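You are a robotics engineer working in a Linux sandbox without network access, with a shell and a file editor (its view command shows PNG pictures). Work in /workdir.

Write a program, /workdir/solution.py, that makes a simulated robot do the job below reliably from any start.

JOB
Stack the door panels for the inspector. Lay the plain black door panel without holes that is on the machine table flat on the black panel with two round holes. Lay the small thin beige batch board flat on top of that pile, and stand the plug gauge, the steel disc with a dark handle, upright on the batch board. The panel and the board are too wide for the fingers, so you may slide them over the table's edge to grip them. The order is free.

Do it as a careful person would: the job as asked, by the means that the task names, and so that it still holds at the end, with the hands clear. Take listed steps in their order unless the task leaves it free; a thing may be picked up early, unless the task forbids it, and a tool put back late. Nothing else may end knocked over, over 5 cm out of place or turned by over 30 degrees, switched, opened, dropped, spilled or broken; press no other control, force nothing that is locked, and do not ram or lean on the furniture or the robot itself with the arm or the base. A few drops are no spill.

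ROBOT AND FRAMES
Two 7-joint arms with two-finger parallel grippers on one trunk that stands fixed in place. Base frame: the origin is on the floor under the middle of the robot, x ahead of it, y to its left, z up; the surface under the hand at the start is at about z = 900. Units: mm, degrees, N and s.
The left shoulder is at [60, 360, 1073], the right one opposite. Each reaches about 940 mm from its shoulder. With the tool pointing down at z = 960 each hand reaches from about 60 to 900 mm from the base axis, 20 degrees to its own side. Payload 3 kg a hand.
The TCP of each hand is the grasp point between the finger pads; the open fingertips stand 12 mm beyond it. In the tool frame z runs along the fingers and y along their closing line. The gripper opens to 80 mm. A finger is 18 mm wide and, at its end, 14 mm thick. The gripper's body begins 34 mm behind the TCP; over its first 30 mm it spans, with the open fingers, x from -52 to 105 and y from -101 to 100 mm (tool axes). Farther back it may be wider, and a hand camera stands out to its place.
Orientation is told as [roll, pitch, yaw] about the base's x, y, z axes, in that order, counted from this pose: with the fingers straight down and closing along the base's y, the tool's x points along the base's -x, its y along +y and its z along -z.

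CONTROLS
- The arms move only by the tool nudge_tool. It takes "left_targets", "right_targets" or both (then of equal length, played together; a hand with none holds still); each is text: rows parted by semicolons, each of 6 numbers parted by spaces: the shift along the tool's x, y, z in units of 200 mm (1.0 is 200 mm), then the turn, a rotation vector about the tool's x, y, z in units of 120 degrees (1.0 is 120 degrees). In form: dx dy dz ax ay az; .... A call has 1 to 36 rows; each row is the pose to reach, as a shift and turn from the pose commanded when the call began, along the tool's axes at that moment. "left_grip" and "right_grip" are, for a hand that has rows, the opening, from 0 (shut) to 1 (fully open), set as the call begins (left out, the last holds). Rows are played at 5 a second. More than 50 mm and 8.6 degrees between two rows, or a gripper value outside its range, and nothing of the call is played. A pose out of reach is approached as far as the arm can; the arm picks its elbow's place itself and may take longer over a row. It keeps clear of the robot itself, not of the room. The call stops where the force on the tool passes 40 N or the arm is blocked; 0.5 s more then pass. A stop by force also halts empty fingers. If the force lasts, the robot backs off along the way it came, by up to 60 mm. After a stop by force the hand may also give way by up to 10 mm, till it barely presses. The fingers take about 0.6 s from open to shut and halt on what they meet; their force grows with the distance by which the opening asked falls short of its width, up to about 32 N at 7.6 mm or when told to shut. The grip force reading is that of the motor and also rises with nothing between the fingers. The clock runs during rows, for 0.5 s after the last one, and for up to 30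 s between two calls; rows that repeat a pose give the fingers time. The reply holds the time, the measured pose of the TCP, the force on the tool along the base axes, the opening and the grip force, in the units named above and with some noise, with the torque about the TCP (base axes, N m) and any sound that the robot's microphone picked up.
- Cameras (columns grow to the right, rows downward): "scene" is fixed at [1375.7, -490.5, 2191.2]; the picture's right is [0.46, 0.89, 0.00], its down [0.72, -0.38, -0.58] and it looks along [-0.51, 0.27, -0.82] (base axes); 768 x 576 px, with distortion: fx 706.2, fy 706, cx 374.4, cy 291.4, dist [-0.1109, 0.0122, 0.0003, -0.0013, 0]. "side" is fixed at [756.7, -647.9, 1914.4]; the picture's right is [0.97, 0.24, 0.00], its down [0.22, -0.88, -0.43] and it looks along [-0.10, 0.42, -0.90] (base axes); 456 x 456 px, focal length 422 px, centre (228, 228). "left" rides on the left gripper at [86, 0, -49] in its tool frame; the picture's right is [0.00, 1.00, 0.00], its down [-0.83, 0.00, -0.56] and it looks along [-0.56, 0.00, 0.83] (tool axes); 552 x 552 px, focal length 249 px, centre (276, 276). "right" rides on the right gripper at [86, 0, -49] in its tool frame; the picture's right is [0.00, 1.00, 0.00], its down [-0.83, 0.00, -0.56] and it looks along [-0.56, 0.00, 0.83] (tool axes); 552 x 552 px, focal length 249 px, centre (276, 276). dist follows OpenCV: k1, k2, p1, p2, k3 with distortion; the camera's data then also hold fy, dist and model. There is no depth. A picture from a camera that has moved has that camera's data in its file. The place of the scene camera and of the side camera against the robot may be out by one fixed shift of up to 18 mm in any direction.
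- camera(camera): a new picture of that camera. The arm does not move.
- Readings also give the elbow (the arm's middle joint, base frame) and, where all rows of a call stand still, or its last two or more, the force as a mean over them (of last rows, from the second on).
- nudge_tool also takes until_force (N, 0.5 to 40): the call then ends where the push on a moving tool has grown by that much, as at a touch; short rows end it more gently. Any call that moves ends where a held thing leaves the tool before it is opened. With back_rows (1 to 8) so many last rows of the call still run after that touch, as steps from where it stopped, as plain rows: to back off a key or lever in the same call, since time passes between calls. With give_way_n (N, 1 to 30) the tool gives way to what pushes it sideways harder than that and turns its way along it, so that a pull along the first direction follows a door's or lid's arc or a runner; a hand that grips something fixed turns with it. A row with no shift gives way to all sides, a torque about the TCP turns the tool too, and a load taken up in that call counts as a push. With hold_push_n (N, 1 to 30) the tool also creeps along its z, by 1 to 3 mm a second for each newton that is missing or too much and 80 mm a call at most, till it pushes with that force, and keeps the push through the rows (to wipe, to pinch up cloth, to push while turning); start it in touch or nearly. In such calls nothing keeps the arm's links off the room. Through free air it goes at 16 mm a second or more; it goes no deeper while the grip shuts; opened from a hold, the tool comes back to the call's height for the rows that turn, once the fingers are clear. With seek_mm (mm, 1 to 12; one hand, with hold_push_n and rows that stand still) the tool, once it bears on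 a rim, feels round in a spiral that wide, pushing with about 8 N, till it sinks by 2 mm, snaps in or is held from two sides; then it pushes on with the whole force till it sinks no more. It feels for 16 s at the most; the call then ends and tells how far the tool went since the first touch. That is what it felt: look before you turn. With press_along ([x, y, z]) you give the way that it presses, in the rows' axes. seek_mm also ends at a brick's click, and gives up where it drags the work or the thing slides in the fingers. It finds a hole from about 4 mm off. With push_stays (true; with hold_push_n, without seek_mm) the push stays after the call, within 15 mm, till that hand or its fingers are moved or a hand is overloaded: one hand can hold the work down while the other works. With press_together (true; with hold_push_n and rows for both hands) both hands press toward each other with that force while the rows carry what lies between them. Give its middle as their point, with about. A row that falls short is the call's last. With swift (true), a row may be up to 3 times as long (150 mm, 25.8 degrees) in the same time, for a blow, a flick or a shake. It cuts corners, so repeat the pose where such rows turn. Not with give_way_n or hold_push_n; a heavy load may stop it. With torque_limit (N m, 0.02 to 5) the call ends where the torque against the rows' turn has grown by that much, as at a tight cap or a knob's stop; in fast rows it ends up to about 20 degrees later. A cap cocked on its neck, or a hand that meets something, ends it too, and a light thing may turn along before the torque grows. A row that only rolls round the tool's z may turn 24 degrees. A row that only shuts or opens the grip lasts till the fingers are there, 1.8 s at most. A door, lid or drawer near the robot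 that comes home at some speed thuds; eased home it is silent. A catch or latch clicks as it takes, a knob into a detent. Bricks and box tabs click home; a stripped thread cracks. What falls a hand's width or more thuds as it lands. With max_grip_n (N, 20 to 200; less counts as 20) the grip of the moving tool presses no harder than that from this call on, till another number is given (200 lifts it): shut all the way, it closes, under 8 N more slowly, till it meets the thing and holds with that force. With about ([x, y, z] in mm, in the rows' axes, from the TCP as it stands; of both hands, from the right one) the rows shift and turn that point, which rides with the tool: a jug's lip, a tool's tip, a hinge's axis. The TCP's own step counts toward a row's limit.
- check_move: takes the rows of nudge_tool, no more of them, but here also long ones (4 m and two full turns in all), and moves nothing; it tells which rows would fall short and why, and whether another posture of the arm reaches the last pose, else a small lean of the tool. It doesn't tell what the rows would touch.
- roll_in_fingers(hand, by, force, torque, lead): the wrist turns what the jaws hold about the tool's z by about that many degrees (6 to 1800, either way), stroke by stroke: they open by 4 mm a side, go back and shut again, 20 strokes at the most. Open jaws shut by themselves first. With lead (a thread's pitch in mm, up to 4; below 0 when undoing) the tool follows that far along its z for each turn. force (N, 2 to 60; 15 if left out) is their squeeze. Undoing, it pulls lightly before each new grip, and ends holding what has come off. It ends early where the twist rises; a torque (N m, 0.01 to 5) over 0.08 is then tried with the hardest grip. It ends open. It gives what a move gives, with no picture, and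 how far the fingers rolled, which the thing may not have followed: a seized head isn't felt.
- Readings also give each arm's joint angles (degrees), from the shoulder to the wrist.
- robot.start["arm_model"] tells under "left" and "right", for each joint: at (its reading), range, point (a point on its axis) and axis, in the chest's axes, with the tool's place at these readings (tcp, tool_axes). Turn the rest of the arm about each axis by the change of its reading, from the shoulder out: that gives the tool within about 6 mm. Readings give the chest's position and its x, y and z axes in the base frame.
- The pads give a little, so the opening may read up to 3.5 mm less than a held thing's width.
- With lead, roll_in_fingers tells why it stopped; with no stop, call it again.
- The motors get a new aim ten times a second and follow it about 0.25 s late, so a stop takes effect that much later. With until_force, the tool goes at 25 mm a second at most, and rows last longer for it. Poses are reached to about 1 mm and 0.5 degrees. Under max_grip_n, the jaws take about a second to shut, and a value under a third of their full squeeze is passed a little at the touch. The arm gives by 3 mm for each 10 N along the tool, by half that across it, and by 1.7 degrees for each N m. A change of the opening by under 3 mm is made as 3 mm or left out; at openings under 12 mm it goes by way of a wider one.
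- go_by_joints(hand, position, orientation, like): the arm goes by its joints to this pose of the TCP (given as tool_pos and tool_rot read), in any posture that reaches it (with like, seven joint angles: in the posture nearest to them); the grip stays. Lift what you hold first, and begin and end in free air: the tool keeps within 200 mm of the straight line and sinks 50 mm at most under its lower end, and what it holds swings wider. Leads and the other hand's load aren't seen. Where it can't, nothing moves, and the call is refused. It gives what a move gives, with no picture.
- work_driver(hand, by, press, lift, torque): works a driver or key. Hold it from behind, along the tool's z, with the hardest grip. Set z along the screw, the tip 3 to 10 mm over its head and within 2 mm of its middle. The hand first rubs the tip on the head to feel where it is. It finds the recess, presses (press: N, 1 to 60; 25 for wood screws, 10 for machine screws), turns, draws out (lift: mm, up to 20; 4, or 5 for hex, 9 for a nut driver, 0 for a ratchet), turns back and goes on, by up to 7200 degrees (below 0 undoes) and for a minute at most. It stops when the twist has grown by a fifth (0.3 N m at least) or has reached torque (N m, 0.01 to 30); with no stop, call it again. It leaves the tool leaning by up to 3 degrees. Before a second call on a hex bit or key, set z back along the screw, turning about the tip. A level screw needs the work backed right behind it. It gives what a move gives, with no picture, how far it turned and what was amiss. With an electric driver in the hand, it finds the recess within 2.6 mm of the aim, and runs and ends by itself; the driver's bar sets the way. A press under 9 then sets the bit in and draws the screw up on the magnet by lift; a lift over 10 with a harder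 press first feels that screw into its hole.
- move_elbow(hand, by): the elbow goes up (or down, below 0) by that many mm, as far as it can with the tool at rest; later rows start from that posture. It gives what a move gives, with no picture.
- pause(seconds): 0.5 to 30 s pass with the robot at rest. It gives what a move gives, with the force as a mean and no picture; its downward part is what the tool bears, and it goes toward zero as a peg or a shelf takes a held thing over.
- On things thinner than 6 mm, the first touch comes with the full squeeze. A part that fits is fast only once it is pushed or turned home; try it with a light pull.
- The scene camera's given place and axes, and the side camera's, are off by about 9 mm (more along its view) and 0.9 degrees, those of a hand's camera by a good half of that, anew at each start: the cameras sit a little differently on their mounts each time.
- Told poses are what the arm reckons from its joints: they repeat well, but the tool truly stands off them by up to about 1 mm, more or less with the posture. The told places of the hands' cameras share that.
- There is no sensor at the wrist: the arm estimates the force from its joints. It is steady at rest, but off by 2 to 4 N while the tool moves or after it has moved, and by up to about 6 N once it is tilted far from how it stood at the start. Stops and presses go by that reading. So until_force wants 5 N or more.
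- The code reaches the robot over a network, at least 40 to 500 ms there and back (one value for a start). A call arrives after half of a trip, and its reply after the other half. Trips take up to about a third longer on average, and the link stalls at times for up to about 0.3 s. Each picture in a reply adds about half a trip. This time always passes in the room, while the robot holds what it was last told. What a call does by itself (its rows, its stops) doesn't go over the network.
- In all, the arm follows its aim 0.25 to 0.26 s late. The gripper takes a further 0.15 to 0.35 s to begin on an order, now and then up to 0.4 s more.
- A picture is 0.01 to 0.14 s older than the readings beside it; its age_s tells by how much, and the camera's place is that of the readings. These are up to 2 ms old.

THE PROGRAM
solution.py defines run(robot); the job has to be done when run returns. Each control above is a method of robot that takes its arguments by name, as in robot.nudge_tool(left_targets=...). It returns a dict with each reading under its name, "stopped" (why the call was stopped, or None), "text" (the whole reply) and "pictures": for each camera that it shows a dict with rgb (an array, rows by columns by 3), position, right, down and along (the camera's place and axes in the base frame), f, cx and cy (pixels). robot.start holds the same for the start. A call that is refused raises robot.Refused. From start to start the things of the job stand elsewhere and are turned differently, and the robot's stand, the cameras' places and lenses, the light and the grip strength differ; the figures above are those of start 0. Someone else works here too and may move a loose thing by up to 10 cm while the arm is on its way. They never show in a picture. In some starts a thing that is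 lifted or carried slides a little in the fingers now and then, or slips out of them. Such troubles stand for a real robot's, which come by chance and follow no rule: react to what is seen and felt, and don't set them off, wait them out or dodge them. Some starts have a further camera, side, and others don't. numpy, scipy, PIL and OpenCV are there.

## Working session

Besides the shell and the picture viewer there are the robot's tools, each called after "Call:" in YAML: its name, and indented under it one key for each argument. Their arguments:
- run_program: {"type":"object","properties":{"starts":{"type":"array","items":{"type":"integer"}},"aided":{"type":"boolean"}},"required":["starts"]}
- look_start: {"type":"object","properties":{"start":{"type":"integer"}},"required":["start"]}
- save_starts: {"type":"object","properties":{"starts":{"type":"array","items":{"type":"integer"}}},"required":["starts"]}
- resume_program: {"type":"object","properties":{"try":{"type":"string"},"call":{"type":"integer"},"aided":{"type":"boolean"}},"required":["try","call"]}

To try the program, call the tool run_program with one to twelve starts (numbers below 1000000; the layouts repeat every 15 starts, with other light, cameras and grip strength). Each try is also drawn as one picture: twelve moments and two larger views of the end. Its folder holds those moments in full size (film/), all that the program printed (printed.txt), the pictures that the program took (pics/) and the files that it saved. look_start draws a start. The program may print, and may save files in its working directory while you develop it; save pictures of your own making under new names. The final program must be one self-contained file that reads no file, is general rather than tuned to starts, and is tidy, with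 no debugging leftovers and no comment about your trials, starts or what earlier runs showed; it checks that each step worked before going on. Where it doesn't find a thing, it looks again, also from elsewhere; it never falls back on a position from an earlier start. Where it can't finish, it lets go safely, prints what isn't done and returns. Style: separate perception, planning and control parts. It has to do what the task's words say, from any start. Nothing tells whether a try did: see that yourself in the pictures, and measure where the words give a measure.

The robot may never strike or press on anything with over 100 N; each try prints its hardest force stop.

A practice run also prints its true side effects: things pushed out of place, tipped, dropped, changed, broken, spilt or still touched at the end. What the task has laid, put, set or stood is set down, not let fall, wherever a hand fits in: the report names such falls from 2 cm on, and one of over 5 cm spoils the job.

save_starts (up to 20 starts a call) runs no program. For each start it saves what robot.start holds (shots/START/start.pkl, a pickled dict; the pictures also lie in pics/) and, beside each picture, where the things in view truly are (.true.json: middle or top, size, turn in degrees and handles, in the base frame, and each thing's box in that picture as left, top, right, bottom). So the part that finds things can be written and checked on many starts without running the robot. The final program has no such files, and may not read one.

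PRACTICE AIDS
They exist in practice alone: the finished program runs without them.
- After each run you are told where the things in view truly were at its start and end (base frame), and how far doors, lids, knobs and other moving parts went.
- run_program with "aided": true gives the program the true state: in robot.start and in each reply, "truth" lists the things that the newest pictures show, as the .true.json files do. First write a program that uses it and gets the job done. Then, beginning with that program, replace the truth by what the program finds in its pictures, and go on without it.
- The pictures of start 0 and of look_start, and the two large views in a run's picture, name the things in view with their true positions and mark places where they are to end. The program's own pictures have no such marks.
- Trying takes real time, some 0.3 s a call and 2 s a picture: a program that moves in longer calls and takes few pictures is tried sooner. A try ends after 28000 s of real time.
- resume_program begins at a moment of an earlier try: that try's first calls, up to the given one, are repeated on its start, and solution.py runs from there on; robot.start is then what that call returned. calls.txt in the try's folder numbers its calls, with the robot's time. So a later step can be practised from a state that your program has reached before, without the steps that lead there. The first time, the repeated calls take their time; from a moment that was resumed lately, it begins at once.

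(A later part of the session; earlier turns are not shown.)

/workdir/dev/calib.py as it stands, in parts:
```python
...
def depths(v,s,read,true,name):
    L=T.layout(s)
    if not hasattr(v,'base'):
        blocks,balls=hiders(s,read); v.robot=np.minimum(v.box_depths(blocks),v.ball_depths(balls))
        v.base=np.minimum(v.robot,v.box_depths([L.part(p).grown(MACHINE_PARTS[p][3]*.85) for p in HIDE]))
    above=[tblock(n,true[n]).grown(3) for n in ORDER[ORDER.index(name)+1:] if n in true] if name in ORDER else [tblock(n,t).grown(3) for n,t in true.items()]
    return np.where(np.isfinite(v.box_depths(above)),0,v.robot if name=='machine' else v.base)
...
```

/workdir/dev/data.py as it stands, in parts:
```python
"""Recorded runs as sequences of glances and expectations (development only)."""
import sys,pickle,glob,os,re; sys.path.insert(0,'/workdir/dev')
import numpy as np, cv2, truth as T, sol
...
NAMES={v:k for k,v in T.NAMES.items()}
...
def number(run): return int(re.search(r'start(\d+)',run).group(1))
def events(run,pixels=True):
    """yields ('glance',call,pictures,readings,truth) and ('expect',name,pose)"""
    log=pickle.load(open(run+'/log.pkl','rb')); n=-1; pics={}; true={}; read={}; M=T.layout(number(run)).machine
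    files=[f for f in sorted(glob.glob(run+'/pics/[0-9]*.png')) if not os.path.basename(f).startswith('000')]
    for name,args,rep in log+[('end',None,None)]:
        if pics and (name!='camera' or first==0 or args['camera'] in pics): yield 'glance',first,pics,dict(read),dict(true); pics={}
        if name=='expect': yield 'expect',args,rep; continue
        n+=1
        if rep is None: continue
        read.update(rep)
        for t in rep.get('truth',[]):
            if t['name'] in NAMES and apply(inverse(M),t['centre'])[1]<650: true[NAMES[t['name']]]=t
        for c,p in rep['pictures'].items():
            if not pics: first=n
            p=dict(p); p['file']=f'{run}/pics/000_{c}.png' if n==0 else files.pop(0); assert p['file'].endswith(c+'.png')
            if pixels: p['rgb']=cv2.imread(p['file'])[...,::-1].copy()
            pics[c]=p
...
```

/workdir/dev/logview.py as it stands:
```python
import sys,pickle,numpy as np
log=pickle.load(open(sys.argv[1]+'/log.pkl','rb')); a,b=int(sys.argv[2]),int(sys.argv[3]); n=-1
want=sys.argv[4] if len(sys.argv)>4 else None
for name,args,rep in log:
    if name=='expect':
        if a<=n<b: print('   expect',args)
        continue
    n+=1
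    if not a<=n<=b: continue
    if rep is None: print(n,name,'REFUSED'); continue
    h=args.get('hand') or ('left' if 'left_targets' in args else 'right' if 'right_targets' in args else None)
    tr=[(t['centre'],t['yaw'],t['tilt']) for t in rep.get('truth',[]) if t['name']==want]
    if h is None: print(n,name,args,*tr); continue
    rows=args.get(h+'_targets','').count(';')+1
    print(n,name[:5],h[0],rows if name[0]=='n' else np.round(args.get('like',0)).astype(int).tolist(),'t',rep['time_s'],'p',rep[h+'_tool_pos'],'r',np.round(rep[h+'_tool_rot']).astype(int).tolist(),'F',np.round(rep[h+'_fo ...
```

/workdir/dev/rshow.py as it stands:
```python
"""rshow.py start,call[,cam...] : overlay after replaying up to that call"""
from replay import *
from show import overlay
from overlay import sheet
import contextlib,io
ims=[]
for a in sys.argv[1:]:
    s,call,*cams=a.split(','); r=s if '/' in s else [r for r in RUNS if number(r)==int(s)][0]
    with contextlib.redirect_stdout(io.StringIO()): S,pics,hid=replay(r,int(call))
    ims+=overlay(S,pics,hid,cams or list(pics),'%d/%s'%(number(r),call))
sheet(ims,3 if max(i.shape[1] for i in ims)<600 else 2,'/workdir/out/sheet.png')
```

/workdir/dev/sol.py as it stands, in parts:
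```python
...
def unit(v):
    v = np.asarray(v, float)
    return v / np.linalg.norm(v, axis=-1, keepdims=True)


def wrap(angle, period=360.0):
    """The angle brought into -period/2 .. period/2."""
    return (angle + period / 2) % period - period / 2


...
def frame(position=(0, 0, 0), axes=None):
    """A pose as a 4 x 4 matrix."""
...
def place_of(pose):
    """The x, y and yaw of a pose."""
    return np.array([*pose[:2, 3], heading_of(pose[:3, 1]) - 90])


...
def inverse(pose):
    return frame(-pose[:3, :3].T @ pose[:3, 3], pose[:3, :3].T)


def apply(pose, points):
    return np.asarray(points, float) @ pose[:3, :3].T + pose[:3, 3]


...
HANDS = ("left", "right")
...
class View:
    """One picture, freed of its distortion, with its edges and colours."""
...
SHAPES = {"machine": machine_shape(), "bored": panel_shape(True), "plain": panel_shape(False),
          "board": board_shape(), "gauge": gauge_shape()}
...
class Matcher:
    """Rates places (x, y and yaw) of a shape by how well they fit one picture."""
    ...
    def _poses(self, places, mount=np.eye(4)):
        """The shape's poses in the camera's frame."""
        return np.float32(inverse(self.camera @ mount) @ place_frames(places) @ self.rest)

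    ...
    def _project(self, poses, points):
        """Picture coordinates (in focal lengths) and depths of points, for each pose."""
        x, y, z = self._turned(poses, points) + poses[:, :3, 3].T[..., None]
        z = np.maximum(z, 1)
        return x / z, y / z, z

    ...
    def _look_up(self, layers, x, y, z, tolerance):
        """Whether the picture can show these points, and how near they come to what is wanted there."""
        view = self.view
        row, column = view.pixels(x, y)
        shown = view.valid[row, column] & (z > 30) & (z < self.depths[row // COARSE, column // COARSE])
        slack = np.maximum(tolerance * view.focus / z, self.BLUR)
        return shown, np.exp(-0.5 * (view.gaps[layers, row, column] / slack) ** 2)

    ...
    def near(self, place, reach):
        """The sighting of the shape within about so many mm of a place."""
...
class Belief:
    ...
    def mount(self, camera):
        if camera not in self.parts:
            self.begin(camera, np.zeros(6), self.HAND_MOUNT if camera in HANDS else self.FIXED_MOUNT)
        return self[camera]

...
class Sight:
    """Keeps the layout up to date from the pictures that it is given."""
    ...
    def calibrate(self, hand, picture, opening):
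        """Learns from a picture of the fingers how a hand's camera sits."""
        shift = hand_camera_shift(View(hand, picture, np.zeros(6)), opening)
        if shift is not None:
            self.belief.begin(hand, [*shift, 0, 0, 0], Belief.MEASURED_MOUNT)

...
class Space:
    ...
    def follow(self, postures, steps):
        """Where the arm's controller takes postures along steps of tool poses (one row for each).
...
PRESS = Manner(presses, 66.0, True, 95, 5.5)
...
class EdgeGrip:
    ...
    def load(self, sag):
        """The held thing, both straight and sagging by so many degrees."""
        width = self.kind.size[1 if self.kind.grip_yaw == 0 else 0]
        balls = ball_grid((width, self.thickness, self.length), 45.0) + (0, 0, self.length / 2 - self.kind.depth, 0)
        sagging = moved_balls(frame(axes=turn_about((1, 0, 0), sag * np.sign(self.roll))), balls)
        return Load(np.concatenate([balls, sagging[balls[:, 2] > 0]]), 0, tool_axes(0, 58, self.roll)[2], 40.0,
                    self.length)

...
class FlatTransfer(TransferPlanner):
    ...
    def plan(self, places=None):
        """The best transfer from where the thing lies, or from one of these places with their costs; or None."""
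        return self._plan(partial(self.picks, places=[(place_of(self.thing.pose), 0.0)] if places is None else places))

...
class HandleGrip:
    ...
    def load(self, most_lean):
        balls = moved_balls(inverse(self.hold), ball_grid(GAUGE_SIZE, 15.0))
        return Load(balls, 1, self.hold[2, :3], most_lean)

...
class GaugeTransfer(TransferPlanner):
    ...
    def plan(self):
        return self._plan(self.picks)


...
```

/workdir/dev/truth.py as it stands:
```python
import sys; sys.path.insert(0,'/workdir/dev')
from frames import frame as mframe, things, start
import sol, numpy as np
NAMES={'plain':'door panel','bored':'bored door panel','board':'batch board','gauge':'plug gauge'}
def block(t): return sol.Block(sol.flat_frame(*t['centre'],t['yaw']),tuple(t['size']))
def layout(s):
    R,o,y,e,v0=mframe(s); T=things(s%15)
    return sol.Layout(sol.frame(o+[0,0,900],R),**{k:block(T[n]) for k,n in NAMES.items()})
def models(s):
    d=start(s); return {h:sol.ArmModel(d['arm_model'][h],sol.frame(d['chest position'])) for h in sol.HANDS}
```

```bash
cd /workdir && export OMP_NUM_THREADS=1 OPENBLAS_NUM_THREADS=1; cat > dev/faces.py <<'EOF'
"""Collects rectified top views of the board from the recorded runs (true pose, refined by the matcher)."""
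from calib import *
import pickle
out=[]
for r in sorted(glob.glob('/workdir/runs/03[2346]_start*')):
    s=number(r); S=Sight(); held=None
    for e in events(r,pixels=False):
        if e[0]=='expect': held=e[1] if e[2] is None else None; continue
        _,call,pics,read,true=e
        for c,p in pics.items():
            if c not in HANDS: continue
            if call==0:
                p['rgb']=cv2.imread(p['file'])[...,::-1].copy(); S.calibrate(c,p,read[c+'_width'])
            if 'board' not in true or held=='board': continue
            t=true['board']; d=np.array(t['centre'])-p['position']
            if np.linalg.norm(d)>560 or unit(d)@p['along']<.6 or 5<t['tilt']<175: continue
            p['rgb']=cv2.imread(p['file'])[...,::-1].copy()
            v=View(c,p,S.belief.mount(c)); dp=depths(v,s,read,true,'board')
            m=Matcher(v,SHAPES['board'],frame((0,0,t['centre'][2])),dp); g=m.near(np.array([*t['centre'][:2],t['yaw']]),10.)
            if not g.is_good: continue
            xs,ys=np.meshgrid(np.arange(-74.5,75),np.arange(49.5,-50,-1)); P=np.float32(np.stack([xs,ys,3+0*xs],-1).reshape(-1,3))
            x,y,z=m._project(m._poses(g.place[None]),P); shown,_=m._look_up(0,x,y,z,0.)
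            mp=[np.float32(a.reshape(xs.shape)*v.focus+c0) for a,c0 in zip((x,y),v.centre)]
            out.append(dict(run=r[-12:],call=call,down=t['tilt']>90,dist=g.distance,steep=-unit(d)[2],share=g.share,whole=g.is_whole,rgb=cv2.remap(v.rgb,*mp,cv2.INTER_LINEAR),light=cv2.remap(v.lightness,*mp,cv2.INTER_LINEAR),shown=shown.reshape(xs.shape)))
    print(r,len(out),flush=True)
pickle.dump(out,open('/workdir/out/faces.pkl','wb'))
EOF
python3 dev/faces.py | tail -2; python3 - <<'EOF'
import pickle,numpy as np,cv2
F=pickle.load(open('/workdir/out/faces.pkl','rb')); print(len(F),sum(f['down'] for f in F))
sel=[f for f in F if f['down']]+[F[i] for i in np.linspace(0,len(F)-1,64-sum(f['down'] for f in F)).astype(int)]
ims=[]
for f in sel:
    im=f['rgb'].copy(); im[~f['shown']]//=2
    cv2.putText(im,'%s %d %.1f'%(f['run'][-3:],f['dist'],f['steep']),(20,55),0,.4,(255,0,0) if f['down'] else (0,0,255),1); ims.append(im)
S=np.vstack([np.hstack(ims[i:i+8]) for i in range(0,64,8)]); cv2.imwrite('/workdir/out/sheet2.png',S[...,::-1])
EOF
cd dev && python3 rshow.py ../runs/036_start512,35,left,scene 2>&1 | tail -3
```

```text
/workdir/runs/036_start516 350
/workdir/runs/036_start517 361
361 7
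```

View /workdir/out/sheet2.png

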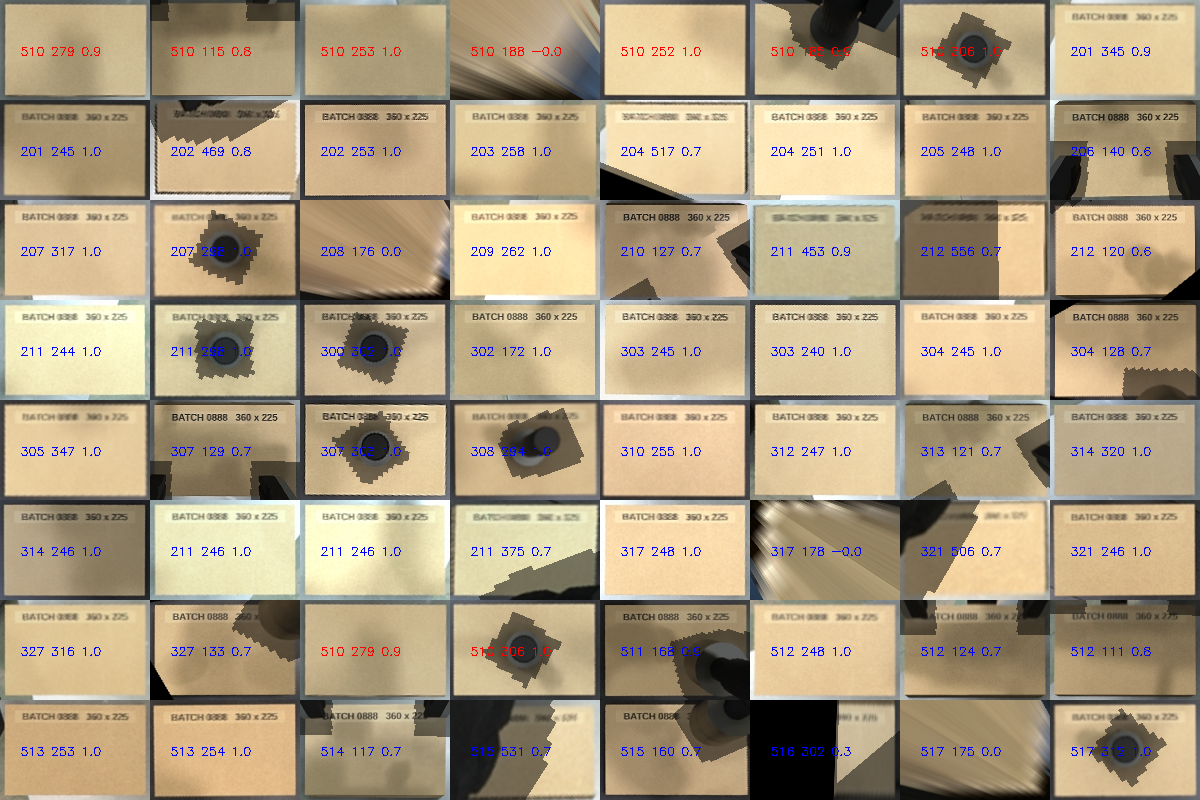

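View /workdir/out/sheet.png

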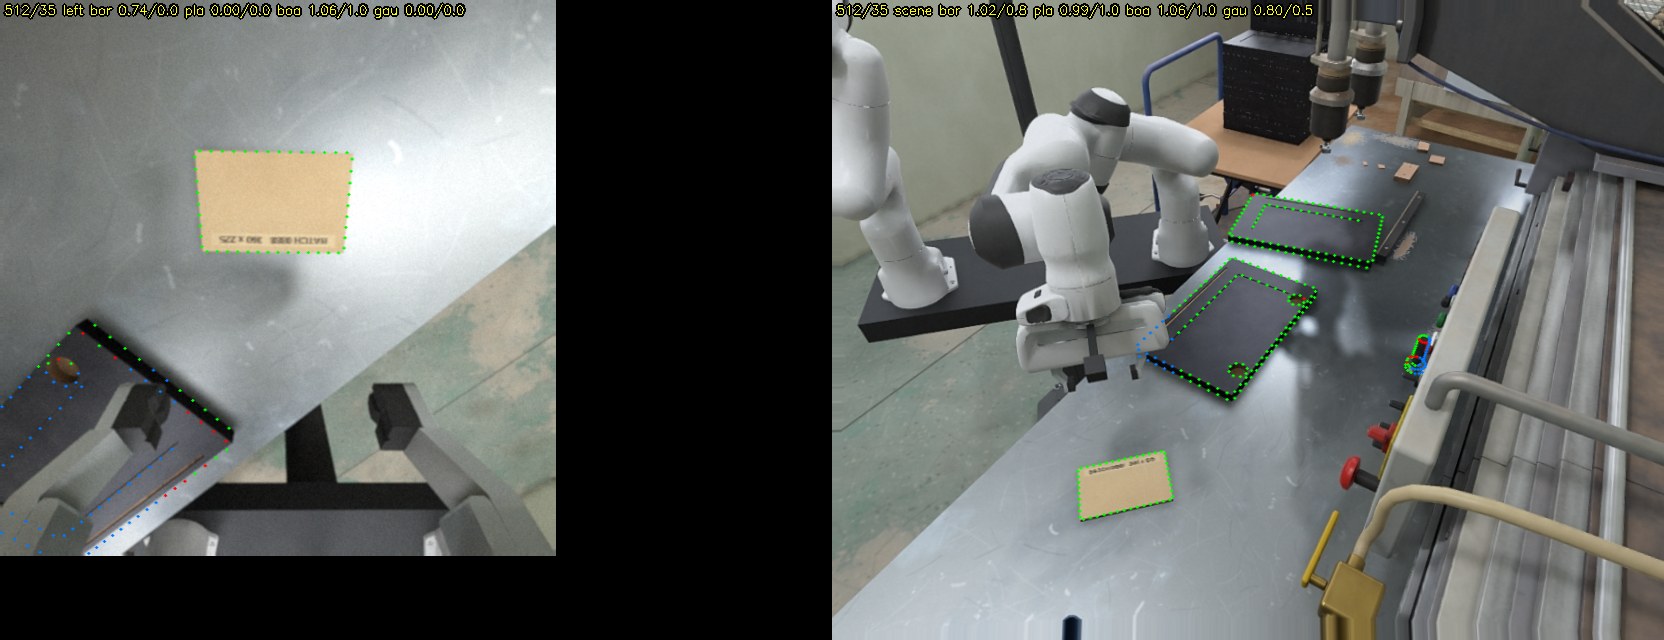

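```bash
cd /workdir && export OMP_NUM_THREADS=1 OPENBLAS_NUM_THREADS=1; python3 - <<'EOF'
s=open('dev/data.py').read()
s=s.replace("""            if pixels: p['rgb']=""","""            if c=='side' and ('/036_' in run or os.environ.get('NOSIDE')): continue
            if pixels: p['rgb']=""")
open('dev/data.py','w').write(s)
EOF
cd dev && python3 rshow.py ../runs/036_start512,35,left,scene ../runs/036_start512,56,left,scene 2>&1 | tail -3
```

```text
(no output)
```

View /workdir/out/sheet.png

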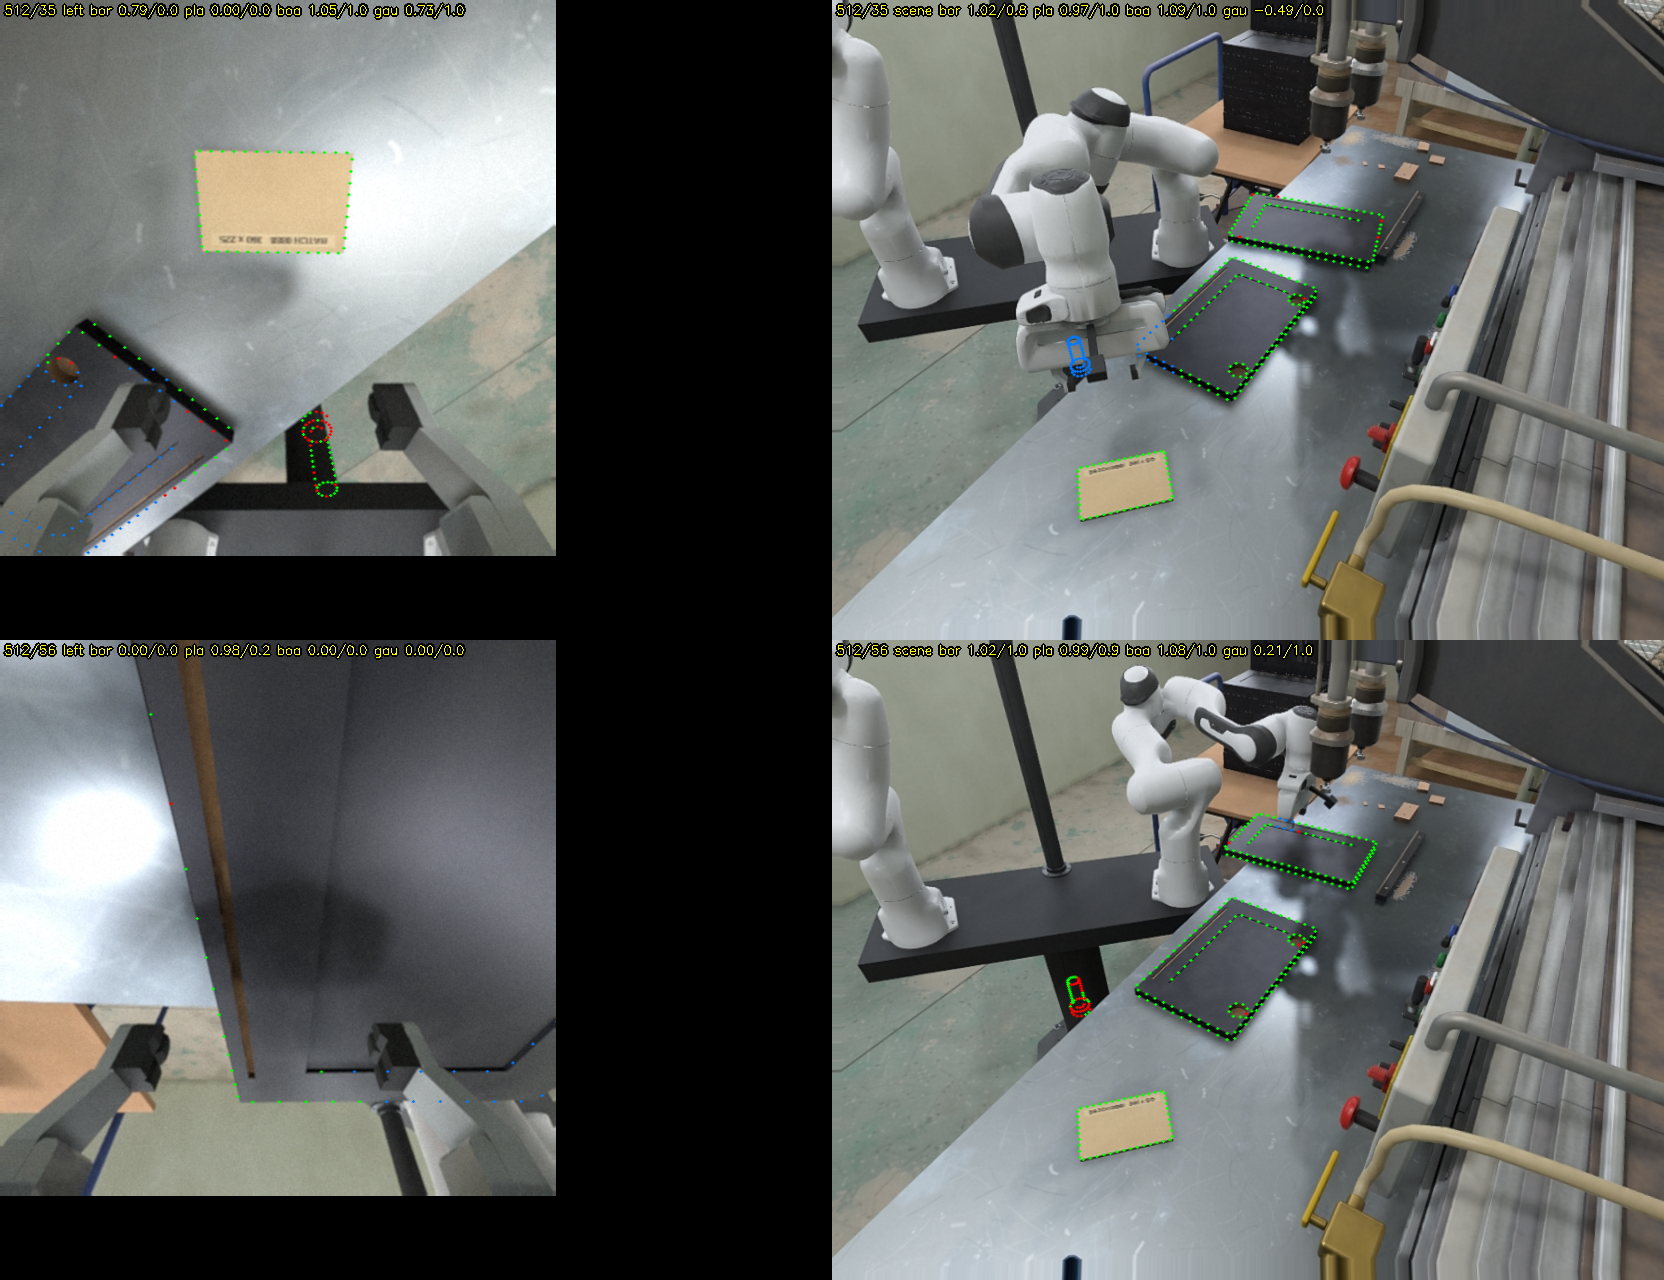

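```bash
cd /workdir && export OMP_NUM_THREADS=1 OPENBLAS_NUM_THREADS=1; python3 dev/logview.py runs/036_start512 157 185 "batch board" | cut -c1-200; python3 dev/logview.py runs/036_start512 248 268 "batch board" | cut -c1-200; cat > dev/follow.py <<'EOF'
"""How well things followed the slide strokes of recorded runs: planned against true motion."""
import sys,pickle,glob,numpy as np; sys.path.insert(0,'/workdir/dev')
import truth as T; from sol import *
from data import number,NAMES
import re
for r in sys.argv[1:]:
    log=pickle.load(open(r+'/log.pkl','rb')); M=inverse(T.layout(number(r)).machine); true={}; n=-1; first=None; F=[]
    for name,args,rep in log:
        if name=='expect':
            if first and first[0]==args and rep is not None and args!='gauge' and args in true:
                a,b=first[1],true[args]; plan=place_of(rep)-place_of(first[2]); got=np.array([*np.subtract(b['centre'],a['centre'])[:2],wrap(b['yaw']-a['yaw'],180)]); plan[2]=wrap(plan[2])
                if args=='board': print(r[5:],first[3],'u %.0f->%.0f z %.0f'%(apply(M,a['centre'])[0],apply(M,b['centre'])[0],a['centre'][2]-900),'plan %.0f mm %.0f deg'%(np.hypot(*plan[:2]),plan[2]),'miss %.0f mm %.0f deg'%(np.hypot(*(plan-got)[:2]),wrap(plan[2]-got[2],180)),'Fz %.0f'%max(F),'!!' if np.hypot(*(plan-got)[:2])>15 or abs(wrap(plan[2]-got[2],180))>10 else '')
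                first=None
            else: first=(args,true.get(args),rep,n) if rep is not None and args in true and last=='camera' else None; F=[0]
            last='expect'; continue
        n+=1; last=name
        if rep is None: continue
        for h in HANDS:
            if h+'_targets' in args: F.append(rep[h+'_force'][2])
        for t in rep.get('truth',[]):
            if t['name'] in NAMES: true[NAMES[t['name']]]=t
EOF
python3 dev/follow.py runs/03[2346]_start* > out/follow.txt; wc -l out/follow.txt; grep -c '!!' out/follow.txt; grep '!!' out/follow.txt; echo; grep -v '!!' out/follow.txt | awk '{print $4,$8,$10,$13,$15,$18}' | paste - - - -
```

```text
157 camera {'camera': 'scene'} ([696.0, 53.0, 903.0], 112.0, 0)
158 camera {'camera': 'left'} ([696.0, 53.0, 903.0], 112.0, 0)
   expect board
159 nudge l 4 t 394.7 p [697.5, 50.3, 924.8] r [0, 0, -158] F [1, -1, -1] w 65.9 ([696.0, 53.0, 903.0], 112.0, 0) 
160 nudge l 14 t 398.2 p [697.3, 50.0, 918.9] r [0, 0, -158] F [-1, 1, 8] w 65.9 ([696.0, 53.0, 903.0], 112.0, 0) 
161 nudge l 11 t 401.1 p [698.3, 50.6, 918.9] r [0, 0, -175] F [2, 1, 9] w 65.9 ([696.0, 53.0, 903.0], 111.0, 0) 
162 nudge l 11 t 404.1 p [699.0, 51.3, 918.7] r [0, 0, 167] F [2, -1, 7] w 65.9 ([697.0, 54.0, 903.0], 110.0, 0) 
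163 nudge l 10 t 406.8 p [699.4, 51.3, 918.8] r [0, 0, 151] F [2, 1, 7] w 65.9 ([697.0, 54.0, 903.0], 109.0, 0) 
164 nudge l 10 t 409.7 p [700.0, 52.0, 918.9] r [0, 0, 135] F [0, 0, 9] w 65.7 ([696.0, 54.0, 903.0], 108.0, 0) 
165 nudge l 3 t 411.0 p [698.8, 52.7, 922.4] r [0, 0, 135] F [2, -1, -1] w 65.9 ([696.0, 54.0, 903.0], 108.0, 0) 
166 nudge l 2 t 412.1 p [698.9, 52.6, 943.9] r [0, 0, 135] F [2, 0, 0] w 80.0 ([696.0, 54.0, 903.0], 108.0, 0) 
   expect board
167 nudge l 5 t 414.1 p [640.4, 86.6, 1080.4] r [0, 17, 150] F [1, 0, -1] w 80.0 ([696.0, 54.0, 903.0], 108.0, 0) 
168 camera {'camera': 'scene'} ([696.0, 54.0, 903.0], 108.0, 0)
169 camera {'camera': 'left'} ([696.0, 54.0, 903.0], 108.0, 0)
170 nudge l 8 t 425.9 p [693.5, 56.3, 959.8] r [2, 1, -167] F [3, -2, 0] w 80.0 ([696.0, 54.0, 903.0], 108.0, 0) 
171 go_by l [28, 35, -2, 87, 1, 58, -137] t 427.2 p [697.5, 52.1, 942.0] r [0, 0, -162] F [1, 0, -1] w 80.0 ([696.0, 54.0, 903.0], 108.0, 0) 
172 nudge l 4 t 429.1 p [697.3, 51.8, 941.8] r [0, 0, -162] F [1, 0, -1] w 65.9 ([696.0, 54.0, 903.0], 108.0, 0) 
173 camera {'camera': 'scene'} ([696.0, 54.0, 903.0], 108.0, 0)
174 camera {'camera': 'left'} ([696.0, 54.0, 903.0], 108.0, 0)
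   expect board
175 nudge l 4 t 431.8 p [697.0, 51.6, 923.4] r [0, 0, -162] F [2, 0, 0] w 65.9 ([696.0, 54.0, 903.0], 108.0, 0) 
176 nudge l 14 t 435.4 p [696.8, 51.2, 918.7] r [0, 0, -162] F [-1, 1, 9] w 65.9 ([696.0, 54.0, 903.0], 108.0, 0) 
177 nudge l 10 t 438.1 p [697.4, 51.1, 918.7] r [0, 0, -178] F [1, -1, 8] w 65.9 ([697.0, 55.0, 903.0], 107.0, 0) 
178 nudge l 10 t 440.8 p [698.1, 51.4, 918.8] r [0, 0, 166] F [-1, 0, 10] w 65.9 ([697.0, 55.0, 903.0], 106.0, 0) 
179 nudge l 10 t 443.6 p [698.5, 51.6, 918.8] r [0, 0, 150] F [0, -1, 9] w 65.9 ([697.0, 55.0, 903.0], 105.0, 0) 
180 nudge l 9 t 446.1 p [698.9, 51.9, 918.7] r [0, 0, 135] F [2, 0, 10] w 65.9 ([697.0, 55.0, 903.0], 105.0, 0) 
181 nudge l 3 t 447.5 p [697.7, 52.8, 923.1] r [0, 0, 135] F [3, 0, 0] w 65.9 ([697.0, 55.0, 903.0], 104.0, 0) 
182 nudge l 2 t 448.6 p [697.4, 52.8, 942.5] r [0, 0, 135] F [2, 1, 0] w 80.0 ([697.0, 55.0, 903.0], 104.0, 0) 
   expect board
183 nudge l 5 t 450.8 p [638.9, 86.5, 1080.7] r [0, 17, 150] F [1, -2, 0] w 80.0 ([697.0, 55.0, 903.0], 104.0, 0) 
184 camera {'camera': 'scene'} ([697.0, 55.0, 903.0], 104.0, 0)
185 camera {'camera': 'left'} ([697.0, 55.0, 903.0], 104.0, 0)
248 nudge l 14 t 605.8 p [678.9, 52.1, 918.8] r [0, 0, -179] F [0, 2, 9] w 65.9 ([698.0, 56.0, 903.0], 91.0, 0) 
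249 nudge l 10 t 608.6 p [668.7, 66.0, 918.7] r [0, 0, 166] F [4, -3, 7] w 65.7 ([694.0, 60.0, 903.0], 86.0, 0) 
250 nudge l 10 t 611.5 p [660.3, 81.7, 918.7] r [0, 0, 150] F [2, -5, 6] w 65.7 ([689.0, 65.0, 903.0], 81.0, 0) 
251 nudge l 10 t 614.2 p [652.2, 95.2, 918.7] r [0, 0, 135] F [1, -4, 7] w 65.5 ([684.0, 68.0, 903.0], 78.0, 0) 
252 nudge l 3 t 615.5 p [651.3, 97.8, 922.8] r [0, 0, 135] F [2, 0, -2] w 65.9 ([684.0, 69.0, 903.0], 78.0, 0) 
253 nudge l 2 t 617.2 p [651.7, 97.6, 943.5] r [0, 0, 135] F [1, -2, -1] w 80.0 ([684.0, 69.0, 903.0], 78.0, 0) 
   expect board
254 nudge l 7 t 619.6 p [613.2, 85.9, 1055.1] r [-2, 13, 170] F [3, -1, -2] w 80.0 ([684.0, 69.0, 903.0], 78.0, 0) 
255 go_by l [6, 3, 24, 119, -13, 45, -143] t 620.8 p [598.3, 83.9, 1080.7] r [0, 17, 180] F [2, 0, -1] w 80.0 ([684.0, 69.0, 903.0], 78.0, 0) 
256 camera {'camera': 'scene'} ([684.0, 69.0, 903.0], 78.0, 0)
257 camera {'camera': 'left'} ([684.0, 69.0, 903.0], 78.0, 0)
258 nudge l 6 t 631.7 p [682.3, 51.8, 943.2] r [0, 0, 167] F [3, 0, 0] w 80.0 ([684.0, 69.0, 903.0], 78.0, 0) 
259 nudge l 4 t 633.6 p [682.1, 51.8, 943.3] r [0, 0, 167] F [2, 0, 0] w 65.9 ([684.0, 69.0, 903.0], 78.0, 0) 
260 camera {'camera': 'scene'} ([684.0, 69.0, 903.0], 78.0, 0)
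261 camera {'camera': 'left'} ([684.0, 69.0, 903.0], 78.0, 0)
   expect board
262 nudge l 4 t 636.3 p [682.2, 51.8, 924.7] r [0, 0, 167] F [2, -1, -1] w 65.9 ([684.0, 69.0, 903.0], 78.0, 0) 
263 nudge l 14 t 639.8 p [682.3, 51.4, 918.8] r [0, 0, 167] F [0, 0, 8] w 65.9 ([684.0, 69.0, 903.0], 78.0, 0) 
264 nudge l 11 t 642.8 p [662.2, 67.8, 918.7] r [0, 0, 150] F [6, -4, 7] w 65.9 ([671.0, 80.0, 903.0], 69.0, 0) 
265 nudge l 10 t 645.5 p [644.0, 84.8, 918.8] r [0, 0, 135] F [5, -3, 7] w 65.9 ([659.0, 91.0, 903.0], 61.0, 0) 
266 nudge l 3 t 646.8 p [642.0, 86.6, 923.3] r [0, 0, 135] F [2, -1, -1] w 65.9 ([658.0, 91.0, 903.0], 61.0, 0) 
267 nudge l 2 t 647.9 p [642.1, 86.8, 942.9] r [0, 0, 135] F [4, -1, -1] w 80.0 ([658.0, 91.0, 903.0], 61.0, 0) 
   expect board
268 nudge l 15 t 652.0 p [594.0, 63.4, 1081.4] r [0, 17, -150] F [1, -2, -2] w 80.0 ([658.0, 91.0, 903.0], 61.0, 0) 
55 out/follow.txt
16
032_start204 112 u 107->38 z 3 plan 121 mm -25 deg miss 15 mm -6 deg Fz 17 !!
033_start211 186 u 54->49 z 3 plan 24 mm -25 deg miss 19 mm -21 deg Fz 14 !!
033_start312 109 u 51->28 z 3 plan 30 mm -22 deg miss 7 mm -11 deg Fz 10 !!
034_start211 208 u 54->52 z 3 plan 21 mm -40 deg miss 19 mm -38 deg Fz 17 !!
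034_start211 224 u 52->50 z 3 plan 20 mm -38 deg miss 19 mm -38 deg Fz 16 !!
034_start211 242 u 50->43 z 3 plan 23 mm -22 deg miss 16 mm -17 deg Fz 12 !!
034_start317 256 u 30->29 z 3 plan 45 mm -24 deg miss 8 mm -14 deg Fz 10 !!
036_start512 144 u 211->30 z 3 plan 203 mm -0 deg miss 1 mm -23 deg Fz 8 !!
036_start512 158 u 30->30 z 3 plan 3 mm -67 deg miss 2 mm -63 deg Fz 9 !!
036_start512 174 u 30->32 z 3 plan 2 mm -63 deg miss 0 mm -59 deg Fz 10 !!
036_start512 189 u 32->32 z 3 plan 0 mm -59 deg miss 0 mm -55 deg Fz 10 !!
036_start512 203 u 32->32 z 3 plan 0 mm -55 deg miss 1 mm -51 deg Fz 10 !!
036_start512 217 u 32->33 z 3 plan 1 mm -49 deg miss 1 mm -46 deg Fz 9 !!
036_start512 232 u 33->33 z 3 plan 1 mm -48 deg miss 1 mm -46 deg Fz 9 !!
036_start512 246 u 33->32 z 3 plan 45 mm -46 deg miss 26 mm -33 deg Fz 9 !!
036_start512 261 u 32->30 z 3 plan 45 mm -32 deg miss 11 mm -15 deg Fz 8 !!

71->28 185 -11 0 -1 16	82->32 188 -5 5 0 19	147->25 133 -10 3 -1 16	64->25 59 -42 1 -0 15
38->30 11 -6 3 -2 13	57->28 139 -40 2 0 16	188->28 242 -8 2 -0 14	51->22 31 -22 2 -0 13
136->37 173 -39 9 -5 13	63->28 272 -52 1 0 17	206->16 195 -52 0 0 13	120->33 93 -60 6 -7 11
49->30 49 -21 1 -2 15	206->30 199 -51 1 -0 12	300->32 283 -0 0 -0 11	32->30 90 -59 3 -2 12
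92->34 147 -0 1 2 23	34->32 45 19 1 -0 16	136->28 141 12 0 1 14	80->32 102 -19 0 -0 14
111->31 120 -8 1 -0 22	146->31 179 -4 3 1 13	64->31 34 -57 1 0 18	57->23 140 5 4 1 14
110->27 127 -25 9 -3 14	63->22 185 -36 1 1 21	43->34 15 -18 6 -8 15	75->34 100 -24 2 -1 13
126->30 166 0 1 5 8	71->33 184 -25 0 -0 17	51->24 30 -22 3 -4 11	206->29 180 -52 3 -2 15
263->32 240 -78 5 -4 13	54->35 49 -40 1 0 16	93->19 153 29 1 -0 18	88->32 75 12 4 1 15
111->29 122 8 1 0 16	71->22 103 4 1 -1 15	82->29 145 -5 0 0 19	
```

```bash
cd /workdir && export OMP_NUM_THREADS=1 OPENBLAS_NUM_THREADS=1
python3 - <<'EOF'
import pickle,numpy as np
F=pickle.load(open('/workdir/out/faces.pkl','rb'))
rows=[]
for f in F:
    if not f['whole'] or f['steep']<.5: continue
    L=f['light'][:,20:130]; sh=f['shown'][:,20:130]; ys=np.arange(49.5,-50,-1)
    def line(y): i=int(round(49.5-y)); return L[i],sh[i]
    best=-1;vis=1
    for y in list(np.arange(29.5,36,1))+list(-np.arange(29.5,36,1)):
        (a,sa),(b,sb),(c,sc)=line(y-7),line(y),line(y+7); ok=sa&sb&sc; vis=min(vis,ok.mean())
        if ok.any(): best=max(best,(np.minimum(a,c)-b)[ok].mean())
    rows.append((f['down'],best,vis,f['dist'],f['steep'],f['run'],f['call']))
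print(len(rows))
for r in rows:
    if r[0]: print('down %.3f vis %.2f d %.0f s %.1f'%r[1:5],r[5:])
up=sorted((r for r in rows if not r[0]),key=lambda r:r[1])
for r in up[:14]: print('up %.3f vis %.2f d %.0f s %.1f'%r[1:5],r[5:])
print(np.percentile([r[1] for r in up if r[2]>.6],[0,1,5,50,100]),sum(r[2]>.6 for r in up))
EOF
grep -n "DEV" parts/*.py | cut -c1-170
```

```text
302
down -0.003 vis 1.00 d 280 s 0.9 ('036_start510', 137)
down -0.004 vis 0.69 d 115 s 0.8 ('036_start510', 143)
down -0.002 vis 1.00 d 254 s 1.0 ('036_start510', 155)
down -0.001 vis 1.00 d 252 s 1.0 ('036_start510', 191)
down 0.002 vis 0.08 d 186 s 0.9 ('036_start510', 220)
down -0.007 vis 0.65 d 306 s 1.0 ('036_start510', 229)
up -0.066 vis 0.00 d 135 s 0.7 ('032_start209', 165)
up -0.003 vis 0.00 d 489 s 0.8 ('033_start313', 102)
up -0.001 vis 0.88 d 442 s 0.6 ('032_start201', 114)
up 0.094 vis 0.72 d 125 s 0.7 ('036_start512', 202)
up 0.101 vis 0.72 d 140 s 0.6 ('036_start512', 188)
up 0.121 vis 0.72 d 125 s 0.7 ('036_start512', 231)
up 0.122 vis 0.71 d 125 s 0.7 ('036_start512', 173)
up 0.123 vis 0.22 d 353 s 0.7 ('034_start321', 322)
up 0.125 vis 0.72 d 125 s 0.7 ('036_start512', 216)
up 0.138 vis 0.74 d 126 s 0.7 ('036_start512', 157)
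up 0.143 vis 0.47 d 506 s 0.7 ('034_start321', 171)
up 0.144 vis 0.75 d 112 s 0.8 ('036_start512', 245)
up 0.147 vis 0.77 d 128 s 0.7 ('032_start201', 155)
up 0.151 vis 0.74 d 128 s 0.7 ('036_start515', 113)
[-0.00050943  0.10759563  0.16303016  0.21055383  0.44913879] 232
parts/46_sight.py:5:DEBUG = 0  # DEV
parts/46_sight.py:196:                print("   machine", np.round(place_of(best.pose)), round(best.evidence), guess and round(guess.evidence))  # DEV
parts/46_sight.py:210:        print("   covered", best and round(best.evidence), round(finder.check(pose, 10.0).evidence)) if DEBUG else 0  # DEV
parts/46_sight.py:220:            if DEBUG and sure and (best is not known or self.belief.surprise(name, best.whole or best.good) > 4.5):  # DEV
parts/46_sight.py:221:                print("   moved", name, best is known, [(one.camera, np.round(one.place - self.belief[name], 1).tolist(), round(float(one.quality), 
parts/72_handling.py:55:        print("  slid", round(level + manner.sink, 1), np.round(arm.pose[:3, 3] - arm.aim[:3, 3], 1), arm.width, arm._reading("force"))  # DEV
parts/72_handling.py:73:    print("held", arm.width, arm.grip_force, arm._reading("force"))  # DEV
parts/72_handling.py:76:    print("lifted", arm.width, arm.grip_force, arm._reading("force"))  # DEV
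parts/72_handling.py:95:    print("landed", arm.width, arm._reading("force"))  # DEV
parts/72_handling.py:97:    print("lowered", arm.width, arm._reading("force"))  # DEV
parts/72_handling.py:102:        print("eased", arm._reading("force"))  # DEV
parts/72_handling.py:112:    print("stood", np.round(arm.pose[:3, 3] - land[:3, 3], 1), arm.width, arm._reading("force"))  # DEV
parts/80_job.py:83:        print("STEP", getattr(step, "func", step).__name__, getattr(step, "args", ""), self.body.readings["time_s"])  # DEV
parts/80_job.py:142:        print("strength", [arm.strength for arm in self.body.arms.values()])  # DEV
parts/80_job.py:153:            print("  strayed")  # DEV
parts/80_job.py:238:        print("  stroke", fit.hand, fit.course.manner.touches.__name__, len(fit.postures) - 2, "steps; cost", round(fit.cost), "cl", round(fit.clearan
parts/80_job.py:290:        print("  transfer", arm.hand, {k: v for k, v in vars(transfer.grip).items() if k != "kind"}, round(transfer.pick.clearance), round(transfer.pu
```

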